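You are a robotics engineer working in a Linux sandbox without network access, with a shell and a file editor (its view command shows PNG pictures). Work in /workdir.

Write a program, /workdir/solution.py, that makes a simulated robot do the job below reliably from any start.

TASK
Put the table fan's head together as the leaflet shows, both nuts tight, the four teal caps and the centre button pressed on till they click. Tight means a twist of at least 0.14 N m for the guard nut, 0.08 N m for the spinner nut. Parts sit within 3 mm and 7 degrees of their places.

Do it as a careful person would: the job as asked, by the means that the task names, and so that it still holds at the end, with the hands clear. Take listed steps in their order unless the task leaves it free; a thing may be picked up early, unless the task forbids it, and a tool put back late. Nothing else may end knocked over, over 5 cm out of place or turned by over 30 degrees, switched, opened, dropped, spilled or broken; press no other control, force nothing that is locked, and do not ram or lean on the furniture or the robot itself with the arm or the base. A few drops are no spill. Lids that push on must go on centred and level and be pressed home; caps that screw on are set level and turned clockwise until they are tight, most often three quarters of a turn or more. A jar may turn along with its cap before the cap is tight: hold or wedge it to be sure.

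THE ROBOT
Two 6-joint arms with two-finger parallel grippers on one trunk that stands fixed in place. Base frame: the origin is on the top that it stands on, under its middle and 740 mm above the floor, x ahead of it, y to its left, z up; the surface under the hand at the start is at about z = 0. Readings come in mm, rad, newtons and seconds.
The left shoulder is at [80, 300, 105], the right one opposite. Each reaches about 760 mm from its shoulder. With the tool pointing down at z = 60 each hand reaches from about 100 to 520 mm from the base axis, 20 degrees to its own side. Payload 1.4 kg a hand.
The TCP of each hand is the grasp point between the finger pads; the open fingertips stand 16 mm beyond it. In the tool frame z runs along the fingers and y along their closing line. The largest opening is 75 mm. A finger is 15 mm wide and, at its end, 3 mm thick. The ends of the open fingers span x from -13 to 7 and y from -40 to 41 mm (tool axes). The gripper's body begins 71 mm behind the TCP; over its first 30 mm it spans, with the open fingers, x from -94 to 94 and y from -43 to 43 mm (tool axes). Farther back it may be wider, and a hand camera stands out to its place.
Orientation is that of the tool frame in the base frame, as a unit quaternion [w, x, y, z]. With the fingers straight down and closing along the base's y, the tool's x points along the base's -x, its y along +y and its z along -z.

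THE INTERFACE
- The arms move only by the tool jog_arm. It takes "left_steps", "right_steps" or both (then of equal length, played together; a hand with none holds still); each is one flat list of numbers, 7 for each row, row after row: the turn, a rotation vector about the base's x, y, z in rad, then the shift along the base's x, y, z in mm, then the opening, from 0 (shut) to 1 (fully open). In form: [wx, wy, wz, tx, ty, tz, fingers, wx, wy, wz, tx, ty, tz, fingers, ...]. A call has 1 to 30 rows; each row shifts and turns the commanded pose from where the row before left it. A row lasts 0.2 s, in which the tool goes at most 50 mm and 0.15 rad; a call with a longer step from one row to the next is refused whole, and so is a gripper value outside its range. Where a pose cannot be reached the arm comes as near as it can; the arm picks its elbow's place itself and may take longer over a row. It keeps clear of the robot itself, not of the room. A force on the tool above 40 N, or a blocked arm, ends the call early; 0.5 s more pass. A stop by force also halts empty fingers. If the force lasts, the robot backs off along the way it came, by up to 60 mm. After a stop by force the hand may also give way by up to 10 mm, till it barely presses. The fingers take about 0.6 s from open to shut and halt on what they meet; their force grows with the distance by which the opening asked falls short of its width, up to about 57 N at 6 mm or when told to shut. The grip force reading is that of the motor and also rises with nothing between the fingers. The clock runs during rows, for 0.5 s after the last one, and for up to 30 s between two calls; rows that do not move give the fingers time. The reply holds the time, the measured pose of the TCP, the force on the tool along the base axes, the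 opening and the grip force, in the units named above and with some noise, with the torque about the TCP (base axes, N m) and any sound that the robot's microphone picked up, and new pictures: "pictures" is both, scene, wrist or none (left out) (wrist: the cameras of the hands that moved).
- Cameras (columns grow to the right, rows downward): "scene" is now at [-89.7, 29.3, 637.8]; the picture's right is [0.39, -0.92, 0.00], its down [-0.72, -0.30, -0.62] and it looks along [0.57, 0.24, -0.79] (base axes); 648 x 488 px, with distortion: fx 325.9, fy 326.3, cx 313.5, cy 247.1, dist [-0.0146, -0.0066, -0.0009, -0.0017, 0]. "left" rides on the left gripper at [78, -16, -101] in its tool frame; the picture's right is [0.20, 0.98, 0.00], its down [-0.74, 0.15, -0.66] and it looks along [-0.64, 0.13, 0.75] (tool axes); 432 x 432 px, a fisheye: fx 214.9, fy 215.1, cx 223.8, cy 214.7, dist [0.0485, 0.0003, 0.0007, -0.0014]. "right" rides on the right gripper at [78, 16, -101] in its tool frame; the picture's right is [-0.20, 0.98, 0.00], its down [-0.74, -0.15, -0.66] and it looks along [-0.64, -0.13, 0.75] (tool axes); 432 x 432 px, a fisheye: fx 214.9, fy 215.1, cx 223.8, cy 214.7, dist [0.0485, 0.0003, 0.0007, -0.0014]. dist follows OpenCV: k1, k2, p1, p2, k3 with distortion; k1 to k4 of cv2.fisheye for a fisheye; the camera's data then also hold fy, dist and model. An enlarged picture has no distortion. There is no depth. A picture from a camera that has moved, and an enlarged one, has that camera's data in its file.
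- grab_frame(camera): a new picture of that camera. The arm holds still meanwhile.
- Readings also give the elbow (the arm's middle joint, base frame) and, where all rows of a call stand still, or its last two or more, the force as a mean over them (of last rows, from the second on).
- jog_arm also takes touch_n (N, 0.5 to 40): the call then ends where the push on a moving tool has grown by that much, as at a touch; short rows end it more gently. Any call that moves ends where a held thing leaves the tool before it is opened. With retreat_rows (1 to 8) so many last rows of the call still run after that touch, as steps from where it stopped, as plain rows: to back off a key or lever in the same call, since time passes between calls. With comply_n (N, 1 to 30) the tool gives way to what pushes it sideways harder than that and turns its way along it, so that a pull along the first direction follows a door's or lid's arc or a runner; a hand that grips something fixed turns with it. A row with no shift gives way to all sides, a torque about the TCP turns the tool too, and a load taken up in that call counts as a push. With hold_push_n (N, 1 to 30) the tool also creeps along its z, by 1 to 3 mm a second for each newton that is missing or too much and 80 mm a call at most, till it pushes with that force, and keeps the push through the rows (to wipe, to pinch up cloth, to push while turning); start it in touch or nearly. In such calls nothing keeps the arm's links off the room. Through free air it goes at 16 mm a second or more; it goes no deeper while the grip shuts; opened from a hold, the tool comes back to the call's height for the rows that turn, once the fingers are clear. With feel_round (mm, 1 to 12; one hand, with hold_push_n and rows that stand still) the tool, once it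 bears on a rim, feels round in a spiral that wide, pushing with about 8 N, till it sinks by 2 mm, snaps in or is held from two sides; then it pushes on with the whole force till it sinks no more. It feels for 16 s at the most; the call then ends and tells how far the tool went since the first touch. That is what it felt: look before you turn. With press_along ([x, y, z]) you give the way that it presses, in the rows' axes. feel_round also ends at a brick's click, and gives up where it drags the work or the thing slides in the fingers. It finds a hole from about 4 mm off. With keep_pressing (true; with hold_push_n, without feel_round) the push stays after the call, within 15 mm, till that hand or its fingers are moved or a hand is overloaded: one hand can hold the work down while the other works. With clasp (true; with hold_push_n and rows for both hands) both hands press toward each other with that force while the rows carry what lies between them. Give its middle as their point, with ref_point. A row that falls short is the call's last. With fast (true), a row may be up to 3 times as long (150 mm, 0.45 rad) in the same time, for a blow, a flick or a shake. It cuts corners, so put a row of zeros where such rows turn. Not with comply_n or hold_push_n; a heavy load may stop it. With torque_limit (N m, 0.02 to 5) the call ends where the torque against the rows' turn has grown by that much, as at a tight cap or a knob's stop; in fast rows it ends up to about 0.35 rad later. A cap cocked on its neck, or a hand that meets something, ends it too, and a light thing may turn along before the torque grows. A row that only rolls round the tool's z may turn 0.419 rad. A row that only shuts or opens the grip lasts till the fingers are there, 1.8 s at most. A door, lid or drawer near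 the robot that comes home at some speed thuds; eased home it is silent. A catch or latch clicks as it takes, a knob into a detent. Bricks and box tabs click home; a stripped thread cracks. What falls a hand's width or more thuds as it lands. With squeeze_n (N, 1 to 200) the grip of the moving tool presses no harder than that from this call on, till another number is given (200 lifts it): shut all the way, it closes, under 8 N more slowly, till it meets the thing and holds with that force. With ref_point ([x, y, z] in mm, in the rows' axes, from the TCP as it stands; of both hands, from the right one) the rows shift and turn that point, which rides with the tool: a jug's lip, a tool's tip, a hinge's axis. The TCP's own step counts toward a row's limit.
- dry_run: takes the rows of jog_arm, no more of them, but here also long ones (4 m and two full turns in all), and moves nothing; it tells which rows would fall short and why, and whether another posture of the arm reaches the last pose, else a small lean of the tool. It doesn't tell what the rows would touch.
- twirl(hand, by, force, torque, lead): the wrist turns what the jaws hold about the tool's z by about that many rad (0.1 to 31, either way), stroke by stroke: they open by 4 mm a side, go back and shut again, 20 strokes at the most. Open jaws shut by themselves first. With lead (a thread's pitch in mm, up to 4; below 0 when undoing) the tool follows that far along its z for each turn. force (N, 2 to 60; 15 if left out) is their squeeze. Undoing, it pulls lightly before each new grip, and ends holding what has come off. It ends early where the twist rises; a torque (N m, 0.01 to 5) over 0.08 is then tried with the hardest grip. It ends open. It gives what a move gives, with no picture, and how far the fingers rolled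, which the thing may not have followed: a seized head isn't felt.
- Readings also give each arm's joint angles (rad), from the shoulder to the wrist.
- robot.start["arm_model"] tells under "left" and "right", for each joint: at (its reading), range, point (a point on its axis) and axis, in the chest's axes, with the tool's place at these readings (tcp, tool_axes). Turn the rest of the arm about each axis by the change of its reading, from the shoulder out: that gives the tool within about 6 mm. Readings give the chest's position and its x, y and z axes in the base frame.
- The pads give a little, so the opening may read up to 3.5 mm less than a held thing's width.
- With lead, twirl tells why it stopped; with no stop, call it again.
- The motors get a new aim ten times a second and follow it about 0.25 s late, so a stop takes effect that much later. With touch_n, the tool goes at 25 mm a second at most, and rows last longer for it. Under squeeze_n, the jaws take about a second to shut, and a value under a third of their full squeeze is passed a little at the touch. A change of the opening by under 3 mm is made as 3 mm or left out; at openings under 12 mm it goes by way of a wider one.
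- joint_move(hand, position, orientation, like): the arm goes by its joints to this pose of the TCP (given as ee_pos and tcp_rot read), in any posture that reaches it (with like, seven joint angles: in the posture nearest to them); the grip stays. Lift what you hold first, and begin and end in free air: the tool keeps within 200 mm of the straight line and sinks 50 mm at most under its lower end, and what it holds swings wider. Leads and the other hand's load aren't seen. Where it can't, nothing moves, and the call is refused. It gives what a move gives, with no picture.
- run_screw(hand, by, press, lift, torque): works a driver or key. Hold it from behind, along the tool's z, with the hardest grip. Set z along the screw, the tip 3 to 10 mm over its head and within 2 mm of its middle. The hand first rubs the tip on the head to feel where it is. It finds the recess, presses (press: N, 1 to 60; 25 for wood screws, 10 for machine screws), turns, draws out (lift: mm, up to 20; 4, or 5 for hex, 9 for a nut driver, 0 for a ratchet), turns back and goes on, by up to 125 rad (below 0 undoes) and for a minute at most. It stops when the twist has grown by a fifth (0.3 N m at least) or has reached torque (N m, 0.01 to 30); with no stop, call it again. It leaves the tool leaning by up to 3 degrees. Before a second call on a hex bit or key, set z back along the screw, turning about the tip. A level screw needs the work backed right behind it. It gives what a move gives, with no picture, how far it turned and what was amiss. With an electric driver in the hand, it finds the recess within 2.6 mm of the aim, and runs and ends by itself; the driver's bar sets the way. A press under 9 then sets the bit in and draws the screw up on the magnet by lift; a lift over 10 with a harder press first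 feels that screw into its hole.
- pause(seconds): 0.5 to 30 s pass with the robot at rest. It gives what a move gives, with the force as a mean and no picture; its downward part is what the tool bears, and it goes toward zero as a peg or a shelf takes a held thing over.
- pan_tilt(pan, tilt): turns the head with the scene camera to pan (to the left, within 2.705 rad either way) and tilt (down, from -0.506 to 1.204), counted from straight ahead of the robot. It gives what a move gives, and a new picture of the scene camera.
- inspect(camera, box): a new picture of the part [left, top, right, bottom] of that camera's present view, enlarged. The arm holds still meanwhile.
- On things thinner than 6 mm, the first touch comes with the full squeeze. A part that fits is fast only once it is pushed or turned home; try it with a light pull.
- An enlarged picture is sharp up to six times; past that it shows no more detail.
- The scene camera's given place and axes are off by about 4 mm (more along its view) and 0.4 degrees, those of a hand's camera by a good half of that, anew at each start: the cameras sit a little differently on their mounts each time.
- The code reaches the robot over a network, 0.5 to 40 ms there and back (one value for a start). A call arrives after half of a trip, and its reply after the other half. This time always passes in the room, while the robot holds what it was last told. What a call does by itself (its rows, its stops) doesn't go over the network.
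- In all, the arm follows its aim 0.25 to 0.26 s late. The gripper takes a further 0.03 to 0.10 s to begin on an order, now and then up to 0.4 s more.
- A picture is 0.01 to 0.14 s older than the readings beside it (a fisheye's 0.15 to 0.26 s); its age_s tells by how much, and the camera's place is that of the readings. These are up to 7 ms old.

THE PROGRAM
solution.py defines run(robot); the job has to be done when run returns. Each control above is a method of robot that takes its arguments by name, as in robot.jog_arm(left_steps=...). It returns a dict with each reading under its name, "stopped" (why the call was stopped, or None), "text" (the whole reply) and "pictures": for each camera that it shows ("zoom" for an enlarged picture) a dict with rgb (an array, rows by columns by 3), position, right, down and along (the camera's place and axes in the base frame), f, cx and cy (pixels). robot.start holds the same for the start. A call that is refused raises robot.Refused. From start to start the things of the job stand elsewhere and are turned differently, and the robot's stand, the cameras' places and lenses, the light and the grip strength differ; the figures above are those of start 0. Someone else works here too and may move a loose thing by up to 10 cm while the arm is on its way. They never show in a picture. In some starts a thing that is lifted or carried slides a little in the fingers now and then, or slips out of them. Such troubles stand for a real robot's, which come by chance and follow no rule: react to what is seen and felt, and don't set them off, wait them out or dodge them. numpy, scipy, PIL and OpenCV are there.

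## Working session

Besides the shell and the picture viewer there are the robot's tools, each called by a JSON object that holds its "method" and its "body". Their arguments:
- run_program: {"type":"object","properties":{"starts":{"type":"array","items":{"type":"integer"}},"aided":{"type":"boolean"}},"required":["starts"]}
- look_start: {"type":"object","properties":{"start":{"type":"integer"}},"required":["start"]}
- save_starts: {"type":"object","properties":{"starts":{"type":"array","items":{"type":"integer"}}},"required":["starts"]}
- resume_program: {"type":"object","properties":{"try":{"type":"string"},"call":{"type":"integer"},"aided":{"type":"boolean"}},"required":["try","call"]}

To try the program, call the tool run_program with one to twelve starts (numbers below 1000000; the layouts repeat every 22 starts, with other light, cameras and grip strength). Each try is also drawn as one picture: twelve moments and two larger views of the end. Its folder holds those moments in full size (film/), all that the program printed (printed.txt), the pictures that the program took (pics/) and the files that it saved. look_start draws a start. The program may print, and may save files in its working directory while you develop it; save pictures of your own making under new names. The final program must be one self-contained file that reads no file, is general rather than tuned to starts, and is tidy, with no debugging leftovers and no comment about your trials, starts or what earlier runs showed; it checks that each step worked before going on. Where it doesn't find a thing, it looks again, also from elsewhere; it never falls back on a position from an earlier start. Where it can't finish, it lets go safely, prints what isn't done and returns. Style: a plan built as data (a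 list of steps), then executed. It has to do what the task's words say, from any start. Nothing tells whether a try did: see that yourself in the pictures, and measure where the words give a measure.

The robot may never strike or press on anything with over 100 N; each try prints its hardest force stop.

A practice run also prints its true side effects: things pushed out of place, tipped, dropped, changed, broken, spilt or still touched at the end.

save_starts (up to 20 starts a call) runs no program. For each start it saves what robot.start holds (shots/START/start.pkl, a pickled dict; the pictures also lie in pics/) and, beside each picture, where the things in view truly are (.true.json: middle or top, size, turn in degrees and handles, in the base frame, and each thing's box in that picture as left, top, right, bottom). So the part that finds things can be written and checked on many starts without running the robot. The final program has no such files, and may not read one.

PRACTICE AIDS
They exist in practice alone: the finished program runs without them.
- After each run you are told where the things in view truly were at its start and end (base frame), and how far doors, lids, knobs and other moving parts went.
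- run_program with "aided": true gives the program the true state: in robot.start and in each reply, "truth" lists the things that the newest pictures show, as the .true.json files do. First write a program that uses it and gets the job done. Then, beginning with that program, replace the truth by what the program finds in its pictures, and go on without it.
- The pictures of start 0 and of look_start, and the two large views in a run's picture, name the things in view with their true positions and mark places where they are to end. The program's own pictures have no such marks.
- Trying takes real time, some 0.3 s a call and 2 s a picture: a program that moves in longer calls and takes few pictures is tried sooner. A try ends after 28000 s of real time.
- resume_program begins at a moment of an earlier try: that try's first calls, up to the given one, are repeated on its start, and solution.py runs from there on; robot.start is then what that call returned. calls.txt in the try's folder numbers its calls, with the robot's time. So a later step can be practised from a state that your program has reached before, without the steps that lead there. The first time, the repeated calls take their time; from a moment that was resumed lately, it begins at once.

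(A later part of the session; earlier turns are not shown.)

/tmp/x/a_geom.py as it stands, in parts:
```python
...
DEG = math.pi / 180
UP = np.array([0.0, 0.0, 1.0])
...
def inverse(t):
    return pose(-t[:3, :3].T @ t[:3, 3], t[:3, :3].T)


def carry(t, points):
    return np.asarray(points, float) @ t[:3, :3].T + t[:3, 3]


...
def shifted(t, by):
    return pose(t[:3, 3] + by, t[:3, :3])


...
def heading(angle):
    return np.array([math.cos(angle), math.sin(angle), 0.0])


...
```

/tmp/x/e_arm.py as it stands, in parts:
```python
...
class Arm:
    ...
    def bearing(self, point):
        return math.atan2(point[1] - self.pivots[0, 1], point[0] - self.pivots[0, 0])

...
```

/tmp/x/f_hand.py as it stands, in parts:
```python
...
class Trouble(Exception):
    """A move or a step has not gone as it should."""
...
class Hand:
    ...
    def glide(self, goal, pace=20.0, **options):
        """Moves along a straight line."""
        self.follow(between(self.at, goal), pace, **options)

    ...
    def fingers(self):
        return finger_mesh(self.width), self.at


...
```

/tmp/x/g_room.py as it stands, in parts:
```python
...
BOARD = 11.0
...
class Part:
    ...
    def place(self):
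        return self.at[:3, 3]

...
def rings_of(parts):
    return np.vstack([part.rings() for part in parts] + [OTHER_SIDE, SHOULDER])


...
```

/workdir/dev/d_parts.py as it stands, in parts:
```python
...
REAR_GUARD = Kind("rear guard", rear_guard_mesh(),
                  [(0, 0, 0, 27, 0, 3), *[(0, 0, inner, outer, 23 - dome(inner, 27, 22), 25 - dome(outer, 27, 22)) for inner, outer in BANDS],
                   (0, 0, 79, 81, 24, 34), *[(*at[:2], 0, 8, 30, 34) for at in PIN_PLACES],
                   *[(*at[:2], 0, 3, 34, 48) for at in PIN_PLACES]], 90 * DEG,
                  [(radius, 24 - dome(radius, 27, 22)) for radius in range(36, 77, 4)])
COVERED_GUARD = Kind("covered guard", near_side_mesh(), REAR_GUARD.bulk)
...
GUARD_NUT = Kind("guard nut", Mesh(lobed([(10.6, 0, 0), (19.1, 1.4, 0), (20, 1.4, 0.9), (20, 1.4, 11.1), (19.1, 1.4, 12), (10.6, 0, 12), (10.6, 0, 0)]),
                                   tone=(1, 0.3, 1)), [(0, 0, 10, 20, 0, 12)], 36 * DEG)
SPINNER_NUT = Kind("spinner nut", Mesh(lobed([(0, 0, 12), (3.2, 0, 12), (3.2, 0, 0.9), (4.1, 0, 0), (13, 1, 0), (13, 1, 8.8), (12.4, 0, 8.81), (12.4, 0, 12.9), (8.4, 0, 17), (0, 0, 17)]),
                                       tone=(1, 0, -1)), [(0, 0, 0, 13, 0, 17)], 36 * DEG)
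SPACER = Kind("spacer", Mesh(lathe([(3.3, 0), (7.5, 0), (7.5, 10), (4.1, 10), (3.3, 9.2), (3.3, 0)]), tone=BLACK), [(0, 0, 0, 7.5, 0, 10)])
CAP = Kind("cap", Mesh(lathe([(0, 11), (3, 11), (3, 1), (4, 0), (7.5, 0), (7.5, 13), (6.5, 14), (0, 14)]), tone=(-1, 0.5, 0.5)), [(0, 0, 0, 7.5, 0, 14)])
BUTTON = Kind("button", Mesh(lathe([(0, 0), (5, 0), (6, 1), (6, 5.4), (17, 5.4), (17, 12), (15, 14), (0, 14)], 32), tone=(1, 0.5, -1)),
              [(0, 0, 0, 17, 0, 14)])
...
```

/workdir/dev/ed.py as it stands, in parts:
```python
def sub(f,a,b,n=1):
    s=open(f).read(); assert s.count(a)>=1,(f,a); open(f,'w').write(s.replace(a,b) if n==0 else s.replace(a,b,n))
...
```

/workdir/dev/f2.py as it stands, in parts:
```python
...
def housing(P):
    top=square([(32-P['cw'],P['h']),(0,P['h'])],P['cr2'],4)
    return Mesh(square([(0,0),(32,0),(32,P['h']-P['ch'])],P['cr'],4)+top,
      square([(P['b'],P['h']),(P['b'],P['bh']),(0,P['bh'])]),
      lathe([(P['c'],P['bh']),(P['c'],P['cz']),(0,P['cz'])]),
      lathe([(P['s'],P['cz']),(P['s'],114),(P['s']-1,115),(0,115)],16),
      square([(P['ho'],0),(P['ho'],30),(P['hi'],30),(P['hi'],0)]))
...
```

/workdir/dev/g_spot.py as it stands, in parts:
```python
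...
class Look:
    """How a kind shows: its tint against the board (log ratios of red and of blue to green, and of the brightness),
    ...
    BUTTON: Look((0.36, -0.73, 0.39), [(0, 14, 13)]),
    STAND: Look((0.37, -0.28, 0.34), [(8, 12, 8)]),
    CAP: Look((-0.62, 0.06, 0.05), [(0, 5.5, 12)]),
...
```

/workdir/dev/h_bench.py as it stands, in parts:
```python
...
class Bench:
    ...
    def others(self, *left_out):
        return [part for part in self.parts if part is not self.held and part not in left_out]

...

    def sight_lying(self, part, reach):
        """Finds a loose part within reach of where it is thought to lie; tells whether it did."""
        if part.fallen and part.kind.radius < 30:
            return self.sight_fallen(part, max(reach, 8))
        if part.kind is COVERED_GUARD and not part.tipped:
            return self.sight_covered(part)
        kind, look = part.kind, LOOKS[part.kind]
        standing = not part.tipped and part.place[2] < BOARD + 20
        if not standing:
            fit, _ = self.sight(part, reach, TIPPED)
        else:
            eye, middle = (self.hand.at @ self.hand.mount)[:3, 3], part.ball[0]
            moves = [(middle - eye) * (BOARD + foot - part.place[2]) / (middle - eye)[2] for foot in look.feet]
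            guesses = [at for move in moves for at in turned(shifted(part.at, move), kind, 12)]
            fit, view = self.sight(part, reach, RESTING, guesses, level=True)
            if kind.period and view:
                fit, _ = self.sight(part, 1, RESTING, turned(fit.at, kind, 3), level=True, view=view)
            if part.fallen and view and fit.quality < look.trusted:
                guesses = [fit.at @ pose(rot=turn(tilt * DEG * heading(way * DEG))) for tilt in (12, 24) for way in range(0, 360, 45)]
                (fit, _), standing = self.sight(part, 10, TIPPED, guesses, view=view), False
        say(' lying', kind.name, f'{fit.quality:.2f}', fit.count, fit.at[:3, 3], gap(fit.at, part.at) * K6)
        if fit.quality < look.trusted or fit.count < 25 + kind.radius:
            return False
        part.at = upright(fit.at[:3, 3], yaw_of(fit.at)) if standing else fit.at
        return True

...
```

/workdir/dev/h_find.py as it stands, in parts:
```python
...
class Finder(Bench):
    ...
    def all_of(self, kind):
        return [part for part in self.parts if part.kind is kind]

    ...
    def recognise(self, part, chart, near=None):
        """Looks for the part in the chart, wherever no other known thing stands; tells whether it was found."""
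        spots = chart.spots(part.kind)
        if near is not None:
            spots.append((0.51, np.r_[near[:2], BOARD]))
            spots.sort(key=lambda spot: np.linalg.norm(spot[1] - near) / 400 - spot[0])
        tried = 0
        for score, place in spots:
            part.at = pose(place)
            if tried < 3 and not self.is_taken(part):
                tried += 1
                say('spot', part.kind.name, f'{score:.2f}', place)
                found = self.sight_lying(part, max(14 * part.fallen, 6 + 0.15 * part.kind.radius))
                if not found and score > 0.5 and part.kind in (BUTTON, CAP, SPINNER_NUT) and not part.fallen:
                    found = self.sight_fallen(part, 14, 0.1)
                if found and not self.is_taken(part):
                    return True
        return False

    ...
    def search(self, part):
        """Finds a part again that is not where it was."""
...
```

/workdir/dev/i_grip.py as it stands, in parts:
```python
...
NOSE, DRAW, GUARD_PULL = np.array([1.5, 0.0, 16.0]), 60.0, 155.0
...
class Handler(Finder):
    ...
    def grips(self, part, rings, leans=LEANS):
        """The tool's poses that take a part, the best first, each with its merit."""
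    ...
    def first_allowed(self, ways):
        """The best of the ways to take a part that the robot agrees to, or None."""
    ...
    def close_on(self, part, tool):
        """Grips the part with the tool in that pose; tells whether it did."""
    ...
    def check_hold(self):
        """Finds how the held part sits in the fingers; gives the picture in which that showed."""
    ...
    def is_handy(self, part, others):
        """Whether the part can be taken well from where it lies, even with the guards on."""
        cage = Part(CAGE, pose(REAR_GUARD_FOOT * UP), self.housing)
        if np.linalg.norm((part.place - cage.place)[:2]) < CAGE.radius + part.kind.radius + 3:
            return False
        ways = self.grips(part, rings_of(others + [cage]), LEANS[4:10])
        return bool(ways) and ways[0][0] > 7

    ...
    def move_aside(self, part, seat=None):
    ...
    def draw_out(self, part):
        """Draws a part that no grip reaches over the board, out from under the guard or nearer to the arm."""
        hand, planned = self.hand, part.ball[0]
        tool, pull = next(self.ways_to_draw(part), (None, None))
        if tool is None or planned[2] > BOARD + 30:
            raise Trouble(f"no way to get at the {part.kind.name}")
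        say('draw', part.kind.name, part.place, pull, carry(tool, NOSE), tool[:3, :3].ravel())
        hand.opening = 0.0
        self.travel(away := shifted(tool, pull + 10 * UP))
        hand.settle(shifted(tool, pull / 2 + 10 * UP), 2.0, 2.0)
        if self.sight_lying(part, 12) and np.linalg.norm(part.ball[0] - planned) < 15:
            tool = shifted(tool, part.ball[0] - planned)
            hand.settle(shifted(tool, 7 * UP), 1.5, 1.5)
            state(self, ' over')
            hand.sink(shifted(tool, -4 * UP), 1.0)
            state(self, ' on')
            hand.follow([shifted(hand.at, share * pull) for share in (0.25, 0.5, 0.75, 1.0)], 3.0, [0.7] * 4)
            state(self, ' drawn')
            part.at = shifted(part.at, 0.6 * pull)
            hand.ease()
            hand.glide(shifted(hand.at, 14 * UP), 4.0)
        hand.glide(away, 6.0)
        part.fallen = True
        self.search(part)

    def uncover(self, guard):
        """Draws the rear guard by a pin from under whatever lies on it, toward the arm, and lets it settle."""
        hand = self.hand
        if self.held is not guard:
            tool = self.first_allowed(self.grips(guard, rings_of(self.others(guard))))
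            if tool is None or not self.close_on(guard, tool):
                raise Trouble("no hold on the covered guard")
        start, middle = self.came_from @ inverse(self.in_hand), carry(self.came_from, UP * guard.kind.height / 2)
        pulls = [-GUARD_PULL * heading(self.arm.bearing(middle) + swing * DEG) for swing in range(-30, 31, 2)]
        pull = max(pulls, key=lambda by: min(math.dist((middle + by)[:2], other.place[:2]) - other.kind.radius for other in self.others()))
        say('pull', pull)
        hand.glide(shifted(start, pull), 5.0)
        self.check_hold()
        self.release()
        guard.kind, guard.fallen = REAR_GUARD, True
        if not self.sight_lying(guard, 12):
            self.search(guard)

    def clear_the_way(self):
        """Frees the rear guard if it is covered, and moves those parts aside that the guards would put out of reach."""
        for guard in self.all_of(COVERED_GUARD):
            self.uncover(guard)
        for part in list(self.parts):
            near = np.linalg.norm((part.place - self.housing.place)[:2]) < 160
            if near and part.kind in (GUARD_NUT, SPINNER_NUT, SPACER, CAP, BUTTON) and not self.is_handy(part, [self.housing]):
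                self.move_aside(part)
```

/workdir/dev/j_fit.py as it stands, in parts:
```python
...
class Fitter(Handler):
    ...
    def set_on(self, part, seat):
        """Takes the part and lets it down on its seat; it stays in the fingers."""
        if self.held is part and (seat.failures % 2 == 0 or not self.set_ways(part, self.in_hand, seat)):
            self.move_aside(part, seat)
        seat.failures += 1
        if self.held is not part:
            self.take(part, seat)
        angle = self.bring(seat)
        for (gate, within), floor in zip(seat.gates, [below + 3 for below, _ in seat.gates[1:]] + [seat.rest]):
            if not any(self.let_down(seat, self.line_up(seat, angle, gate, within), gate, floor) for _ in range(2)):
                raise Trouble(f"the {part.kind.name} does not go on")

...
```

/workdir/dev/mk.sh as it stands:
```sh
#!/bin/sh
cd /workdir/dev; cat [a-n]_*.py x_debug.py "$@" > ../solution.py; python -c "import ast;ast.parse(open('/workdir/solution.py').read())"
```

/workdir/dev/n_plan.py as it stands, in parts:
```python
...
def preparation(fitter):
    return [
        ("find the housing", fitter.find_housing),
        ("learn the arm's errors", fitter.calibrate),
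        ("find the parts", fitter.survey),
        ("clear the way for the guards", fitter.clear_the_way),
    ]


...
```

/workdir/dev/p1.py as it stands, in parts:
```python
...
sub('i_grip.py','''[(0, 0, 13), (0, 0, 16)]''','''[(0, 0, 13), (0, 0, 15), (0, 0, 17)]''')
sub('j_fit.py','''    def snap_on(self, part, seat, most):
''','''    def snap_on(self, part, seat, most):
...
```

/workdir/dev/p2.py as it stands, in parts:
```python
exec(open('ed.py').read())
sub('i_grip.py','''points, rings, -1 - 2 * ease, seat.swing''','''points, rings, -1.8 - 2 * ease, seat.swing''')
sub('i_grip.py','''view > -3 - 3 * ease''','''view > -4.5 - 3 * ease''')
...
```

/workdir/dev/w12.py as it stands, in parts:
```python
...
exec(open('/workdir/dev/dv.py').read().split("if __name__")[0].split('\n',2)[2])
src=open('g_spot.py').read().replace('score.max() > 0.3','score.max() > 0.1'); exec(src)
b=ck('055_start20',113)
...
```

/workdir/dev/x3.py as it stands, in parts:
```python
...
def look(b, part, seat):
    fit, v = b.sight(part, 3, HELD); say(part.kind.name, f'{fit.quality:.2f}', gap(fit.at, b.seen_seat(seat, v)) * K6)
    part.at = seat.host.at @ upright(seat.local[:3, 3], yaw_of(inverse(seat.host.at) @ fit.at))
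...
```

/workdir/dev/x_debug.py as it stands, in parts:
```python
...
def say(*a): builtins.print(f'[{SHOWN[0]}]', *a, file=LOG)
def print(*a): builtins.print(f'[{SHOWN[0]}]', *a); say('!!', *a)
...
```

View /workdir/pics/m.png

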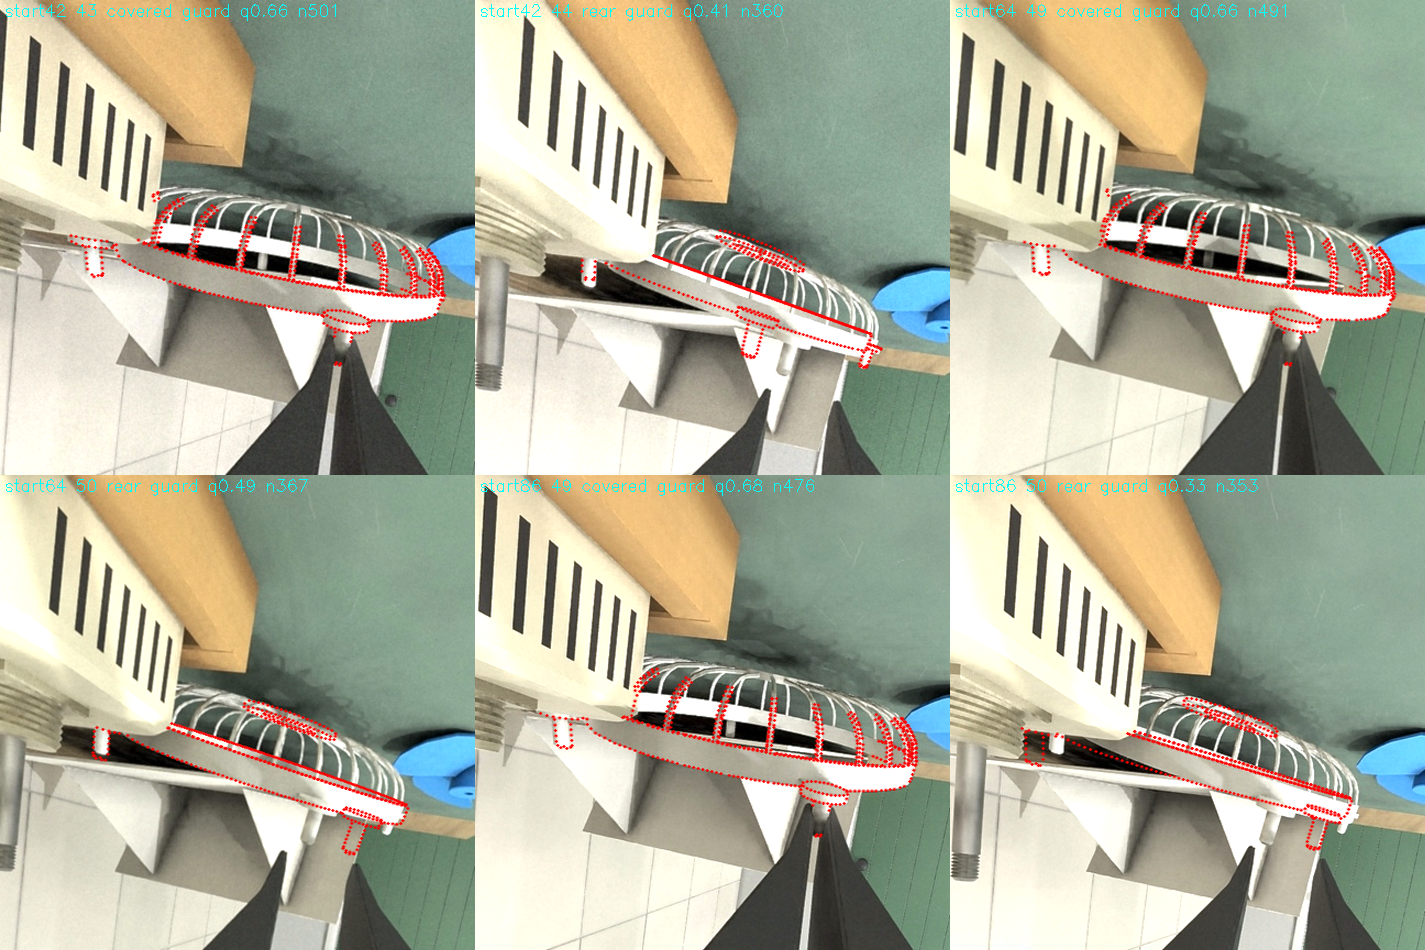

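```bash
cd /workdir; for s in 42 64 86; do echo "=== $s"; grep -n "heard\|== put the rear\|== start the guard" runs/064_start$s/log.txt | cut -c1-170 | head -12; done; grep -n "heard" runs/063_start20/log.txt; awk '/== put the rear/{p=1} p' runs/064_start86/log.txt | grep -v "spot " | tail -n +38 | cut -c1-170 | head -40; ls runs/063_start20/pics | tail -5; ls runs/063_start20/pics | grep -v json | wc -l
```

```text
=== 42
133:[96] == put the rear guard on call 226 t198 wall363 cpu56
170:[116] == put the rear guard on call 307 t269 wall451 cpu70
210:[132] == put the rear guard on call 415 t386 wall536 cpu78
241:[145] == put the rear guard on call 495 t462 wall603 cpu86
275:[159] == put the rear guard on call 593 t562 wall700 cpu94
329:[192] == start the guard nut call 696 t662 wall883 cpu108
331:[192] == start the guard nut call 696 t662 wall887 cpu111
333:[192] == start the guard nut call 700 t670 wall898 cpu115
335:[192] == start the guard nut call 704 t678 wall907 cpu118
337:[192] == start the guard nut call 708 t686 wall919 cpu122
339:[192] == start the guard nut call 712 t693 wall930 cpu126
=== 64
147:[108] == put the rear guard on call 261 t250 wall399 cpu62
213:[155] == put the rear guard on call 361 t336 wall526 cpu95
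369:[255] == start the guard nut call 619 t584 wall971 cpu157
615:[376]    >> ['heard: snap']
677:[393]    >> ['heard: snap', 'stops so far: 1']
733:[404]    >> ['heard: snap', 'stops so far: 1']
789:[413]    >> ['heard: snap', 'stops so far: 1']
838:[424]    >> ['heard: snap', 'stops so far: 1']
=== 86
125:[93] == put the rear guard on call 235 t229 wall361 cpu49
195:[142] == put the rear guard on call 337 t319 wall518 cpu88
226:[160] == put the rear guard on call 406 t378 wall581 cpu99
279:[193] == start the guard nut call 488 t456 wall720 cpu112
500:[301]    >> ['heard: snap', 'stops so far: 1', 'stopped in row 6 (left hand): the arm was blocked (hand on something outside); the commanded pose is now the m']
577:[316]    >> ['heard: snap', 'stops so far: 1']
640:[327]    >> ['heard: snap', 'stops so far: 1']
703:[340]    >> ['heard: snap', 'stops so far: 1']
767:[353]    >> ['heard: snap', 'stops so far: 1']
[142] == put the rear guard on call 337 t319 wall518 cpu88
[142] way merit 31.3 [-35.93 30.00] elbow 0.79 [568.49 91.72 68.35]
[143]  lying rear guard 0.42 417 [641.45 138.12 18.52] [0.55 5.67 2.38 -0.77 -0.56 -3.15]
[145]  lying rear guard 0.24 527 [653.09 103.48 4.46] [12.20 -28.97 -6.54 4.51 14.40 -32.51]
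[146]  lying rear guard 0.23 506 [614.24 136.39 18.30] [4.24 0.39 7.30 7.12 9.80 -50.88]
[147]  lying rear guard 0.15 524 [755.18 102.47 0.96] [-40.82 30.47 -10.04 -0.76 15.12 24.15]
[149]  lying rear guard 0.39 450 [637.75 125.58 10.17] [-3.15 -6.87 -0.83 16.35 6.78 44.22]
[150]  lying rear guard 0.65 308 [623.27 141.78 25.18] [11.27 3.78 14.18 15.65 9.27 36.69]
[150] way merit 33.3 [-40.87 26.00] elbow 0.90 [544.46 144.66 83.57]
[151]  lying rear guard 0.57 495 [623.07 140.88 25.51] [-0.20 -0.90 0.33 2.76 -2.29 11.60]
[151] way merit 29.2 [-40.37 41.00] elbow 0.86 [627.44 222.31 80.07]
[152]  lying rear guard 0.69 293 [623.04 142.22 25.24] [-0.03 1.34 -0.27 3.07 -2.42 12.06]
[152] way merit 30.7 [-40.33 37.00] elbow 0.87 [608.25 219.50 83.86]
[153]  lying rear guard 0.62 429 [622.77 141.04 25.60] [-0.27 -1.18 0.35 0.10 -0.10 0.22]
[154]  lying rear guard 0.65 499 [622.27 141.15 25.76] [-0.50 0.12 0.16 -3.13 2.68 -12.49]
[154] way merit 29.2 [-40.38 41.00] elbow 0.86 [627.11 222.53 80.37]
[155]  lying rear guard 0.68 289 [623.34 143.57 25.33] [1.08 2.42 -0.43 -0.04 -0.01 0.13]
[156]  lying rear guard 0.68 445 [622.92 143.64 25.60] [-0.42 0.07 0.27 -1.60 1.42 -6.57]
[156] way merit 33.4 [-40.19 26.00] elbow 0.90 [543.47 138.51 82.96]
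[157]  lying rear guard 0.56 491 [623.32 142.20 25.82] [0.40 -1.44 0.22 -1.40 1.04 -5.48]
[158]  lying rear guard 0.54 519 [623.54 143.01 25.24] [0.22 0.81 -0.58 -0.00 0.08 -0.37]
[158] way merit 33.2 [-40.52 26.00] elbow 0.90 [545.20 147.37 84.16]
[159]  lying rear guard 0.56 507 [623.22 142.51 25.33] [-0.32 -0.50 0.09 -3.05 2.53 -11.74]
[159] way merit 33.3 [-40.08 26.00] elbow 0.88 [550.37 165.63 86.86]
[160]  lying rear guard 0.71 498 [623.38 142.50 25.68] [0.16 -0.01 0.35 -3.15 2.56 -12.23]
[160] !! put the rear guard on: no way to take the rear guard
[160] == put the rear guard on call 406 t378 wall581 cpu99
[160] way merit 32.8 [-39.79 26.00] elbow 0.80 [560.21 183.64 88.49]
[161]  lying rear guard 0.72 493 [623.30 142.57 25.46] [-0.09 0.07 -0.22 0.01 -0.06 -0.08]
[162]  lying rear guard 0.69 517 [623.35 141.06 25.74] [0.06 -1.51 0.28 0.02 -0.08 -0.22]
[162]  down t391 tip [560.52 182.48 88.78] az-39.9 lean25.5 w27.1 g0.1 F [-1.00 0.50 0.00] M [0.01 -0.02 -0.01]
[162]  shut t392 tip [560.52 182.59 88.88] az-39.9 lean25.5 w4.6 g53.3 F [-0.80 0.30 -0.40] M [0.02 0.04 0.01]
[163]  held 0.67 [-1.81 -0.59 -1.22 -0.21 1.21 -1.37] 4.6
[163] bring [-48.15 44.21] [0.20 0.06 1.89 0.52 1.12 -0.50]
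[164]  held 0.64 [-1.20 -0.17 -0.65 0.47 0.25 -1.01] 4.6
[165]  host 0.76 [-0.33 -2.11 0.30 -0.06 -0.22 -0.22]
[165]  miss [0.85 3.02 5.33 0.69 0.93 -0.46]
[166]  held 0.63 [-0.22 -0.22 0.03 0.02 -0.01 0.14] 4.6
[167]  host 0.76 [-0.08 -2.47 0.55 -0.15 -0.24 -0.12]
[167]  miss [-0.36 -0.61 1.47 0.18 0.01 -0.12]
392_zoom.png
393_zoom.json
393_zoom.png
394_zoom.json
394_zoom.png
84
```

View /workdir/runs/064_start42/film.png

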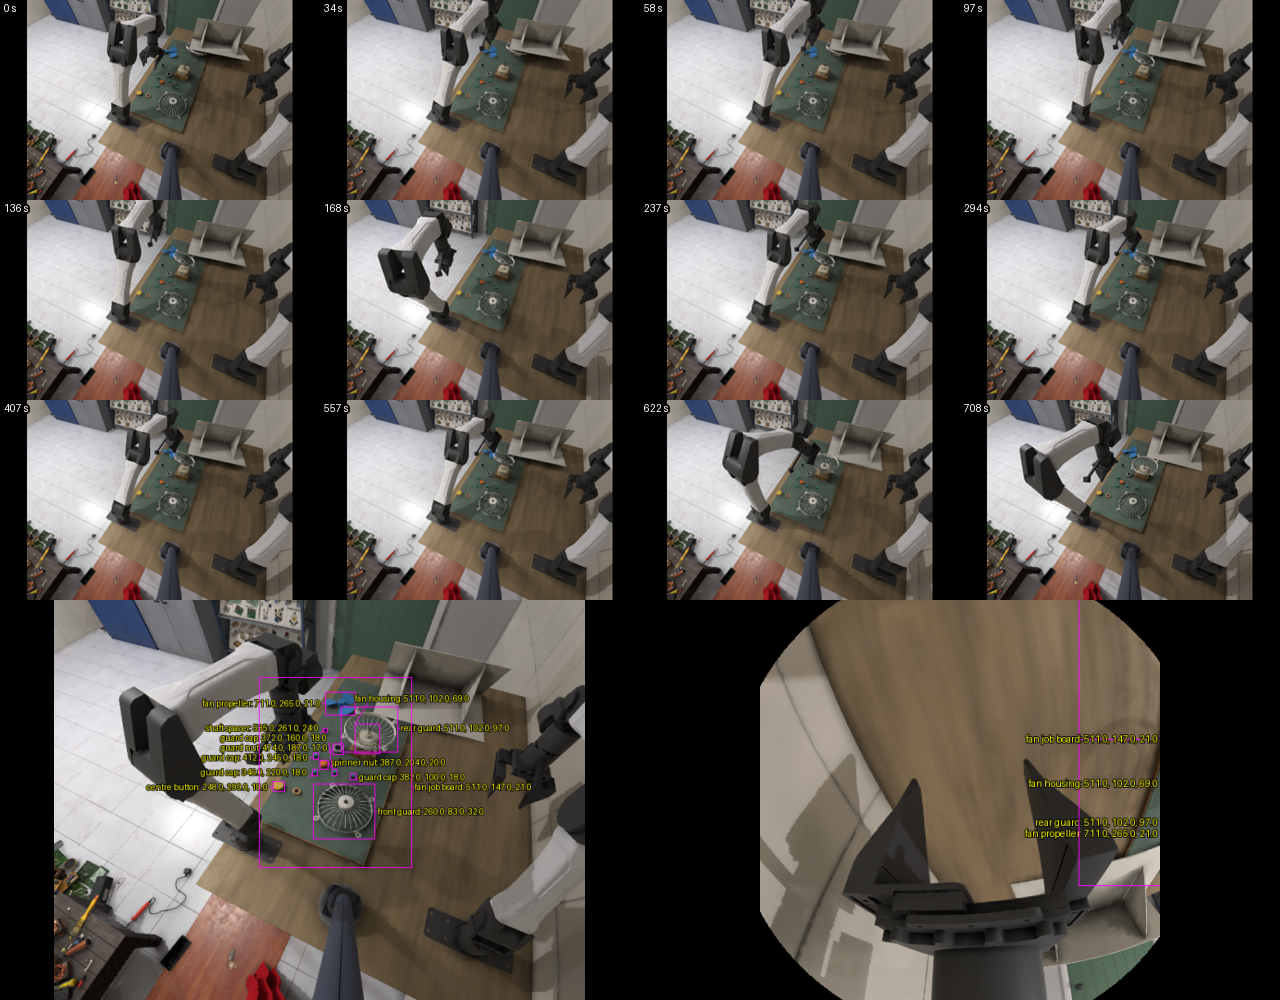

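```bash
cd /workdir; grep -n "guard nut" runs/064_start42/log.txt | cut -c1-170 | head; sed -n 112,134p runs/064_start42/log.txt | cut -c1-170; head -40 runs/064_start42/log.txt | cut -c1-150
```

```text
17:[16] spot guard nut 0.41 [790.00 132.00 11.00]
18:[18]  lying guard nut 0.39 209 [799.79 115.97 12.48] [9.79 -16.03 1.48 0.02 0.03 -26.93]
329:[192] == start the guard nut call 696 t662 wall883 cpu108
330:[192] !! start the guard nut: no way to get at the guard nut
331:[192] == start the guard nut call 696 t662 wall887 cpu111
332:[192] !! start the guard nut: no way to get at the guard nut
333:[192] == start the guard nut call 700 t670 wall898 cpu115
334:[192] !! start the guard nut: no way to get at the guard nut
335:[192] == start the guard nut call 704 t678 wall907 cpu118
336:[192] !! start the guard nut: no way to get at the guard nut
[85]  lying rear guard 0.36 518 [614.21 152.47 25.11] [10.21 18.47 14.11 11.29 9.38 3.11]
[86] spot rear guard 0.51 [624.10 147.93 11.00]
[87]  lying rear guard 0.38 428 [641.77 148.57 12.99] [17.67 0.64 1.99 11.94 9.64 8.21]
[88] spot rear guard 0.51 [624.10 147.93 11.00]
[89]  lying rear guard 0.29 448 [646.18 134.87 8.79] [22.09 -13.07 -2.21 13.16 23.29 29.73]
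[90] spot rear guard 0.51 [624.10 147.93 11.00]
[91]  lying rear guard 0.39 430 [644.04 119.15 6.43] [19.95 -28.79 -4.57 13.35 7.47 39.15]
[91] !! clear the way for the guards: the rear guard is not to be seen
[91] == clear the way for the guards call 199 t166 wall328 cpu51
[91] aside cap [416.52 162.79 11.82] [370.00 164.00 11.00]
[91] way merit 36.0 [-21.04 33.00] elbow 2.09 [416.52 162.79 21.22]
[92]  lying cap 0.95 173 [417.01 163.07 11.67] [0.48 0.29 -0.15 -0.06 -0.05 0.74]
[93]  lying cap 0.96 202 [417.40 164.25 11.47] [0.39 1.18 -0.20 -0.05 -0.03 -0.08]
[93]  down t186 tip [417.61 164.23 20.80] az-21.1 lean32.8 w26.0 g0.0 F [-0.40 0.20 0.00] M [0.02 -0.02 0.02]
[93]  shut t188 tip [416.89 164.76 18.41] az-21.1 lean32.7 w14.0 g25.7 F [0.33 -0.15 0.84] M [0.00 0.00 0.00]
[94]  held 0.90 [0.80 0.26 0.43 1.07 -0.27 -0.13] 14.0
[94] bring [-23.67 32.84] [0.40 -0.01 2.27 0.30 1.52 -0.00]
[95]  held 0.94 [0.17 -0.12 -0.15 -0.02 0.10 -0.00] 14.0
[95]  put t196 tip [367.49 163.86 18.24] az-23.8 lean33.0 w14.0 g26.0 F [0.00 0.30 2.00] M [-0.01 0.03 -0.04]
[95]  open t197 tip [365.29 164.93 15.37] az-23.9 lean32.2 w21.0 g0.1 F [-0.38 0.13 0.31] M [0.00 -0.02 0.00]
[96]  lying cap 0.92 198 [369.11 163.41 12.25] [0.16 0.11 0.67 -0.00 -0.01 -0.08]
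[96] == put the rear guard on call 226 t198 wall363 cpu56
[96] way merit 34.8 [-16.95 26.00] elbow 0.90 [563.04 193.83 87.54]
[0] == find the housing call 2 t1 wall2 cpu0
[2] housing 0.81 0.78 [506.00 94.00 11.00] [508.80 92.26 12.76] 0.2663636719226354
[2] == learn the arm's errors call 7 t3 wall7 cpu1
[4] fingers 0.70 [-0.26 -2.93 -1.17]
[5]  cal 0.76 [2.70 4.68 3.38 -1.62 -0.51 -0.30]
[6]  cal 0.76 [0.49 -1.10 0.22 0.27 -0.06 -0.28]
[7]  cal 0.83 [0.47 -0.93 0.56 0.04 -0.06 -0.04]
[8]  cal 0.80 [2.27 0.48 0.42 -0.42 -0.29 -0.03]
[9]  cal 0.78 [0.28 -1.19 0.94 0.05 0.05 -0.28]
[10]  cal 0.78 [-0.09 -0.44 -0.31 0.03 0.07 0.17]
[11]  cal 0.82 [-0.13 0.28 0.26 0.01 0.16 -0.14]
[12]  cal 0.77 [0.50 -0.28 0.14 -0.10 0.06 0.15]
[13]  cal 0.81 [0.57 0.37 0.24 -0.06 -0.04 0.04]
[13] == find the parts call 46 t32 wall43 cpu4
[14] spot propeller 0.72 [702.00 266.00 11.00]
[16]  lying propeller 0.73 369 [701.70 268.52 11.82] [-0.30 2.52 0.82 0.16 0.22 -31.16]
[16] spot guard nut 0.41 [790.00 132.00 11.00]
[18]  lying guard nut 0.39 209 [799.79 115.97 12.48] [9.79 -16.03 1.48 0.02 0.03 -26.93]
[18] spot ring stand 0.34 [732.00 330.00 11.00]
[19]  lying ring stand 0.11 101 [723.04 330.80 10.29] [-8.96 0.80 -0.71 0.02 -0.02 0.59]
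[19] spot spacer 0.58 [532.00 266.00 19.00]
[20]  lying spacer 0.88 135 [531.00 266.20 19.62] [-1.00 0.20 0.62 0.05 0.03 1.64]
[21] spot front guard 0.40 [258.00 84.00 11.00]
[23]  lying front guard 0.72 628 [256.81 86.18 12.47] [-1.19 2.18 1.47 -0.14 0.09 0.34]
[23] spot spinner nut 0.97 [382.00 208.00 11.00]
[25]  lying spinner nut 0.84 255 [383.09 207.62 12.29] [1.09 -0.38 1.29 -0.01 0.29 -7.16]
[25] spot cap 0.99 [408.00 248.00 11.00]
[26]  lying cap 0.92 119 [408.01 248.71 11.97] [0.01 0.71 0.97 -0.00 0.05 0.22]
[26] spot cap 0.99 [342.00 222.00 11.00]
[27]  lying cap 0.92 120 [342.18 223.47 12.12] [0.18 1.47 1.12 0.00 0.06 1.82]
[27] spot cap 0.97 [416.00 162.00 11.00]
[28]  lying cap 0.83 122 [416.52 162.79 11.82] [0.52 0.79 0.82 -0.04 0.07 -0.26]
[28] spot cap 0.97 [378.00 102.00 11.00]
[29]  lying cap 0.88 116 [378.82 103.51 11.75] [0.82 1.51 0.75 -0.01 0.07 -1.01]
[29] spot ring stand 0.31 [550.00 328.00 11.00]
[30]  lying ring stand 0.04 117 [552.95 325.52 11.11] [2.95 -2.48 0.11 -0.00 0.00 1.09]
[31] spot button 0.79 [242.00 300.00 11.00]
[32]  lying button 0.89 205 [244.59 300.78 11.19] [2.59 0.78 0.19 -0.19 0.11 3.71]
[32] spot ring stand 0.84 [250.00 242.00 11.00]
[33]  lying ring stand 0.54 168 [251.31 242.44 10.97] [1.31 0.44 -0.03 -0.05 -0.03 0.81]
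```

```bash
cd /workdir; python - <<'E'
import glob,re,collections
import numpy as np
D=collections.defaultdict(list); F=collections.defaultdict(list)
T={'guard nut':.38,'spacer':.4}
for f in sorted(glob.glob('/workdir/runs/0[456]*/log.txt')):
    L=open(f).read().split('\n')
    try: a=next(i for i,l in enumerate(L) if '== find the parts' in l); b=next(i for i,l in enumerate(L) if '== clear the way' in l)
    except StopIteration: continue
    sc=None
    for l in L[a:b]:
        m=re.search(r'spot ([a-z ]+) (\d\.\d\d)',l)
        if m: sc=float(m[2])
        m=re.search(r'lying ([a-z ]+) (\d\.\d\d) (\d+)',l)
        if m: (D if float(m[2])>=T.get(m[1],.5) else F)[m[1]].append((float(m[2]),sc,int(m[3]),f.split('/')[3]))
for k,v in D.items():
    print(k,len(v),'lowest accepted',[x[:3] for x in sorted(v)[:8]],'min spot',sorted(x[1] for x in v)[:5])
    print('    best refused',[x[:3] for x in sorted(F[k])[-6:]])
E
```

```text
rear guard 68 lowest accepted [(0.68, 0.76, 611), (0.68, 0.76, 612), (0.68, 0.8, 628), (0.68, 0.81, 648), (0.68, 0.82, 628), (0.68, 0.84, 643), (0.69, 0.76, 608), (0.69, 0.76, 612)] min spot [0.75, 0.75, 0.76, 0.76, 0.76]
    best refused [(0.2, 0.31, 678), (0.2, 0.33, 675), (0.2, 0.36, 691), (0.21, 0.35, 655), (0.22, 0.3, 644)]
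propeller 71 lowest accepted [(0.69, 0.72, 370), (0.69, 0.73, 377), (0.7, 0.71, 370), (0.7, 0.73, 377), (0.7, 0.73, 380), (0.71, 0.72, 359), (0.72, 0.71, 369), (0.72, 0.72, 370)] min spot [0.7, 0.7, 0.71, 0.71, 0.71]
    best refused []
spacer 71 lowest accepted [(0.81, 0.54, 135), (0.82, 0.72, 132), (0.83, 0.53, 132), (0.83, 0.6, 135), (0.83, 0.61, 134), (0.83, 0.62, 138), (0.83, 0.65, 135), (0.84, 0.53, 139)] min spot [0.51, 0.53, 0.53, 0.54, 0.54]
    best refused []
guard nut 71 lowest accepted [(0.39, 0.41, 209), (0.46, 0.52, 363), (0.46, 0.59, 385), (0.47, 0.6, 384), (0.47, 0.63, 396), (0.47, 0.64, 398), (0.48, 0.61, 394), (0.48, 0.81, 444)] min spot [0.41, 0.42, 0.43, 0.46, 0.49]
    best refused [(0.33, 0.41, 78), (0.33, 0.41, 177), (0.33, 0.43, 208), (0.34, 0.4, 181), (0.36, 0.81, 449), (0.37, 0.4, 177)]
spinner nut 71 lowest accepted [(0.75, 0.97, 267), (0.78, 0.85, 240), (0.78, 0.89, 237), (0.78, 0.91, 222), (0.79, 0.9, 238), (0.79, 0.91, 242), (0.79, 0.93, 234), (0.79, 0.93, 236)] min spot [0.8, 0.84, 0.85, 0.88, 0.89]
    best refused []
cap 284 lowest accepted [(0.8, 0.98, 112), (0.81, 0.93, 127), (0.81, 0.96, 116), (0.81, 0.96, 123), (0.81, 0.98, 117), (0.81, 0.99, 114), (0.81, 0.99, 118), (0.82, 0.88, 114)] min spot [0.59, 0.61, 0.64, 0.65, 0.66]
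    best refused []
front guard 71 lowest accepted [(0.64, 0.49, 617), (0.64, 0.66, 554), (0.65, 0.7, 627), (0.65, 0.72, 558), (0.66, 0.55, 620), (0.66, 0.73, 624), (0.67, 0.5, 617), (0.67, 0.73, 578)] min spot [0.32, 0.34, 0.39, 0.4, 0.41]
    best refused [(0.22, 0.34, 335), (0.23, 0.32, 425), (0.24, 0.32, 677), (0.24, 0.36, 320), (0.24, 0.37, 304), (0.28, 0.3, 259)]
button 67 lowest accepted [(0.83, 0.88, 229), (0.83, 0.92, 240), (0.85, 0.83, 228), (0.86, 0.75, 216), (0.86, 0.77, 222), (0.86, 0.79, 207), (0.86, 0.93, 227), (0.86, 0.93, 237)] min spot [0.67, 0.69, 0.71, 0.72, 0.74]
    best refused [(0.13, 0.65, 270), (0.15, 0.64, 270), (0.18, 0.62, 265), (0.19, 0.63, 272)]
ring stand 67 lowest accepted [(0.5, 0.85, 167), (0.51, 0.64, 129), (0.51, 0.78, 168), (0.51, 0.79, 166), (0.51, 0.79, 166), (0.51, 0.8, 167), (0.51, 0.81, 166), (0.51, 0.81, 167)] min spot [0.37, 0.56, 0.59, 0.6, 0.62]
    best refused [(0.46, 0.77, 174), (0.47, 0.76, 144), (0.47, 0.81, 182), (0.48, 0.74, 143), (0.48, 0.77, 144), (0.48, 0.78, 145)]
```

```bash
cd /workdir/dev; python - <<'E'
exec(open('ed.py').read())
s=open('i_grip.py').read()
a=s.index("    def uncover(self, guard):")
s=s[:a]+'''    def clear_the_way(self):
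        """Moves those parts aside that the guards would put out of reach."""
        for part in list(self.parts):
            near = np.linalg.norm((part.place - self.housing.place)[:2]) < 160
            if near and part.kind in (GUARD_NUT, SPINNER_NUT, SPACER, CAP, BUTTON) and not self.is_handy(part, [self.housing]):
                self.move_aside(part)

    def uncover(self):
        """Where something lies on the rear guard, draws that out from under it by a pin and keeps it in the fingers."""
        hand = self.hand
        for guard in self.all_of(COVERED_GUARD):
            if self.held is not guard:
                tool = self.first_allowed(self.grips(guard, rings_of(self.others(guard))))
                if tool is None or not self.close_on(guard, tool):
                    raise Trouble("no hold on the covered guard")
            start, middle = self.came_from @ inverse(self.in_hand), carry(self.came_from, UP * guard.kind.height / 2)
            pulls = [-GUARD_PULL * heading(self.arm.bearing(middle) + swing * DEG) for swing in range(-30, 31, 2)]
            pull = max(pulls, key=lambda by: min(math.dist((middle + by)[:2], other.place[:2]) - other.kind.radius for other in self.others()))
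            say('pull', pull)
            hand.glide(shifted(start, pull), 5.0)
            self.check_hold()
            self.came_from = guard.at
            hand.glide(shifted(hand.at, 15 * UP), 3.0)
            self.check_hold()
            guard.kind = REAR_GUARD
'''
open('i_grip.py','w').write(s)
sub('i_grip.py',"""        if tool is None or planned[2] > BOARD + 30:
            raise""","""        if tool is None or planned[2] > BOARD + 30:
            self.search(part)
            raise""")
sub('n_plan.py',"""        ("clear the way for the guards", fitter.clear_the_way),
""","""        ("clear the way for the guards", fitter.clear_the_way),
        ("free the rear guard", fitter.uncover),
""")
sub('j_fit.py',"(seat.failures % 2 == 0 or not","(seat.failures in (2, 4) or not")
sub('h_bench.py',"def sight_lying(self, part, reach):","def sight_lying(self, part, reach, doubt=0.0):")
sub('h_bench.py',"if fit.quality < look.trusted or fit.count < 25 + kind.radius:","if fit.quality < look.trusted + doubt or fit.count < 25 + kind.radius:")
sub('h_find.py',"self.sight_lying(part, max(14 * part.fallen, 6 + 0.15 * part.kind.radius))","self.sight_lying(part, max(14 * part.fallen, 6 + 0.15 * part.kind.radius), 0.05)")
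sub('g_spot.py',"STAND: Look((0.37, -0.28, 0.34), [(8, 12, 8)])","STAND: Look((0.37, -0.28, 0.34), [(8, 12, 8)], 0.38)")
E
grep -n "failures" *.py | grep -v "^[w-y]"; cat x6.py; grep -n "==" ../runs/064_start64/log.txt | head -8;  grep -n "==" ../runs/064_start86/log.txt | head -8
```

```text
i_grip.py:49:        self.keyed, self.part, self.failures = bool(turns), None, 0
j_fit.py:95:        if self.held is part and (seat.failures in (2, 4) or not self.set_ways(part, self.in_hand, seat)):
j_fit.py:97:        seat.failures += 1

JOBS = [('051_start79', 220, 'start the guard nut'), ('051_start72', 415, 'put the propeller on')]
def run(robot):
    for name, call, last in JOBS:
        line = open(f'/workdir/runs/{name}/calls.txt').read().split('\n')[call - 1].split()
        if abs(float(line[1]) - robot.start['t']) < 0.3:
            try: return resume(robot, name, call, last)
            except Exception: return print(traceback.format_exc()[-900:])
    print('no job', robot.start['t'])
1:[0] == find the housing call 2 t1 wall2 cpu1
3:[2] == learn the arm's errors call 7 t4 wall8 cpu1
14:[13] == find the parts call 46 t33 wall47 cpu4
51:[46] == clear the way for the guards call 89 t62 wall123 cpu15
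122:[95] == clear the way for the guards call 202 t174 wall321 cpu50
147:[108] == put the rear guard on call 261 t250 wall399 cpu62
213:[155] == put the rear guard on call 361 t336 wall526 cpu95
369:[255] == start the guard nut call 619 t584 wall971 cpu157
1:[0] == find the housing call 2 t1 wall2 cpu0
3:[2] == learn the arm's errors call 7 t4 wall7 cpu1
14:[13] == find the parts call 48 t35 wall44 cpu3
51:[46] == clear the way for the guards call 92 t64 wall121 cpu16
125:[93] == put the rear guard on call 235 t229 wall361 cpu49
195:[142] == put the rear guard on call 337 t319 wall518 cpu88
226:[160] == put the rear guard on call 406 t378 wall581 cpu99
279:[193] == start the guard nut call 488 t456 wall720 cpu112
```

```bash
cd /workdir/dev; sed -i "s/^JOBS = .*/JOBS = [('064_start64', 89, 'put the rear guard on'), ('064_start86', 92, 'put the rear guard on')]/" x6.py; sh mk.sh x6.py
```

```text
(no output)
```

{"method": "resume_program", "body": {"try": "064_start64", "call": 89}}

```text
start 64: the program ran to its end; ended at 217 s after 130 calls; force stops 0; side effects: none; picture: runs/065_start64/film.png
truly, at the start (base frame, mm): rear guard middle [774.0, 79.0, 49.0], turned -168.0 degrees; shaft spacer middle [535.0, 261.0, 24.0], turned -180.0 degrees; fan propeller middle [711.0, 265.0, 21.0], turned 89.0 degrees; front guard middle [260.0, 83.0, 32.0], turned -180.0 degrees; guard nut middle [474.0, 187.0, 17.0], turned 97.0 degrees; spinner nut middle [387.0, 204.0, 20.0], turned 100.0 degrees; guard cap middle [382.0, 100.0, 18.0], turned -29.0 degrees; guard cap middle [346.0, 220.0, 18.0], turned -22.0 degrees; guard cap middle [420.0, 159.0, 18.0], turned -22.0 degrees; guard cap middle [412.0, 245.0, 18.0], turned 118.0 degrees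; centre button middle [248.0, 299.0, 18.0], turned -80.0 degrees; fan job board middle [511.0, 147.0, 21.0], turned -180.0 degrees; fan housing middle [511.0, 102.0, 69.0], turned 180.0 degrees
truly, at the end (base frame, mm): rear guard middle [511.0, 101.0, 97.0], turned -179.0 degrees; shaft spacer middle [535.0, 261.0, 24.0], turned -180.0 degrees; fan propeller middle [711.0, 265.0, 21.0], turned 89.0 degrees; front guard middle [260.0, 83.0, 32.0], turned -180.0 degrees; guard nut middle [468.0, 265.0, 17.0], turned 137.0 degrees; spinner nut middle [387.0, 204.0, 20.0], turned 100.0 degrees; guard cap middle [382.0, 100.0, 18.0], turned -29.0 degrees; guard cap middle [346.0, 220.0, 18.0], turned -22.0 degrees; guard cap middle [372.0, 158.0, 18.0], turned -23.0 degrees; guard cap middle [412.0, 245.0, 18.0], turned 118.0 degrees; centre button middle [248.0, 299.0, 18.0], turned -80.0 degrees; fan housing middle [511.0, 102.0, 69.0], turned 180.0 degrees; fan job board middle [511.0, 147.0, 21.0], turned -180.0 degrees
[45] []
```

{"method": "resume_program", "body": {"try": "064_start86", "call": 92}}

```text
start 86: the program ran to its end; ended at 243 s after 145 calls; force stops 0; side effects: none; picture: runs/066_start86/film.png
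truly, at the start (base frame, mm): rear guard middle [774.0, 79.0, 49.0], turned -168.0 degrees; shaft spacer middle [535.0, 261.0, 24.0], turned -180.0 degrees; fan propeller middle [711.0, 265.0, 21.0], turned 89.0 degrees; front guard middle [260.0, 83.0, 32.0], turned -180.0 degrees; guard nut middle [474.0, 187.0, 17.0], turned 97.0 degrees; spinner nut middle [387.0, 204.0, 20.0], turned 100.0 degrees; guard cap middle [382.0, 100.0, 18.0], turned -29.0 degrees; guard cap middle [346.0, 220.0, 18.0], turned -22.0 degrees; guard cap middle [420.0, 159.0, 18.0], turned -22.0 degrees; guard cap middle [412.0, 245.0, 18.0], turned 118.0 degrees; centre button middle [248.0, 299.0, 18.0], turned -80.0 degrees; fan job board middle [511.0, 147.0, 21.0], turned -180.0 degrees; fan housing middle [511.0, 102.0, 69.0], turned 180.0 degrees
truly, at the end (base frame, mm): rear guard middle [511.0, 102.0, 97.0], turned 178.0 degrees; shaft spacer middle [535.0, 261.0, 24.0], turned -180.0 degrees; fan propeller middle [711.0, 265.0, 21.0], turned 89.0 degrees; front guard middle [260.0, 83.0, 32.0], turned -180.0 degrees; guard nut middle [476.0, 263.0, 17.0], turned 137.0 degrees; spinner nut middle [387.0, 204.0, 20.0], turned 100.0 degrees; guard cap middle [382.0, 100.0, 18.0], turned -29.0 degrees; guard cap middle [346.0, 220.0, 18.0], turned -22.0 degrees; guard cap middle [370.0, 159.0, 18.0], turned -25.0 degrees; guard cap middle [412.0, 245.0, 18.0], turned 118.0 degrees; centre button middle [248.0, 299.0, 18.0], turned -80.0 degrees; fan housing middle [511.0, 102.0, 69.0], turned -180.0 degrees; fan job board middle [511.0, 147.0, 21.0], turned -180.0 degrees
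[45] []
```

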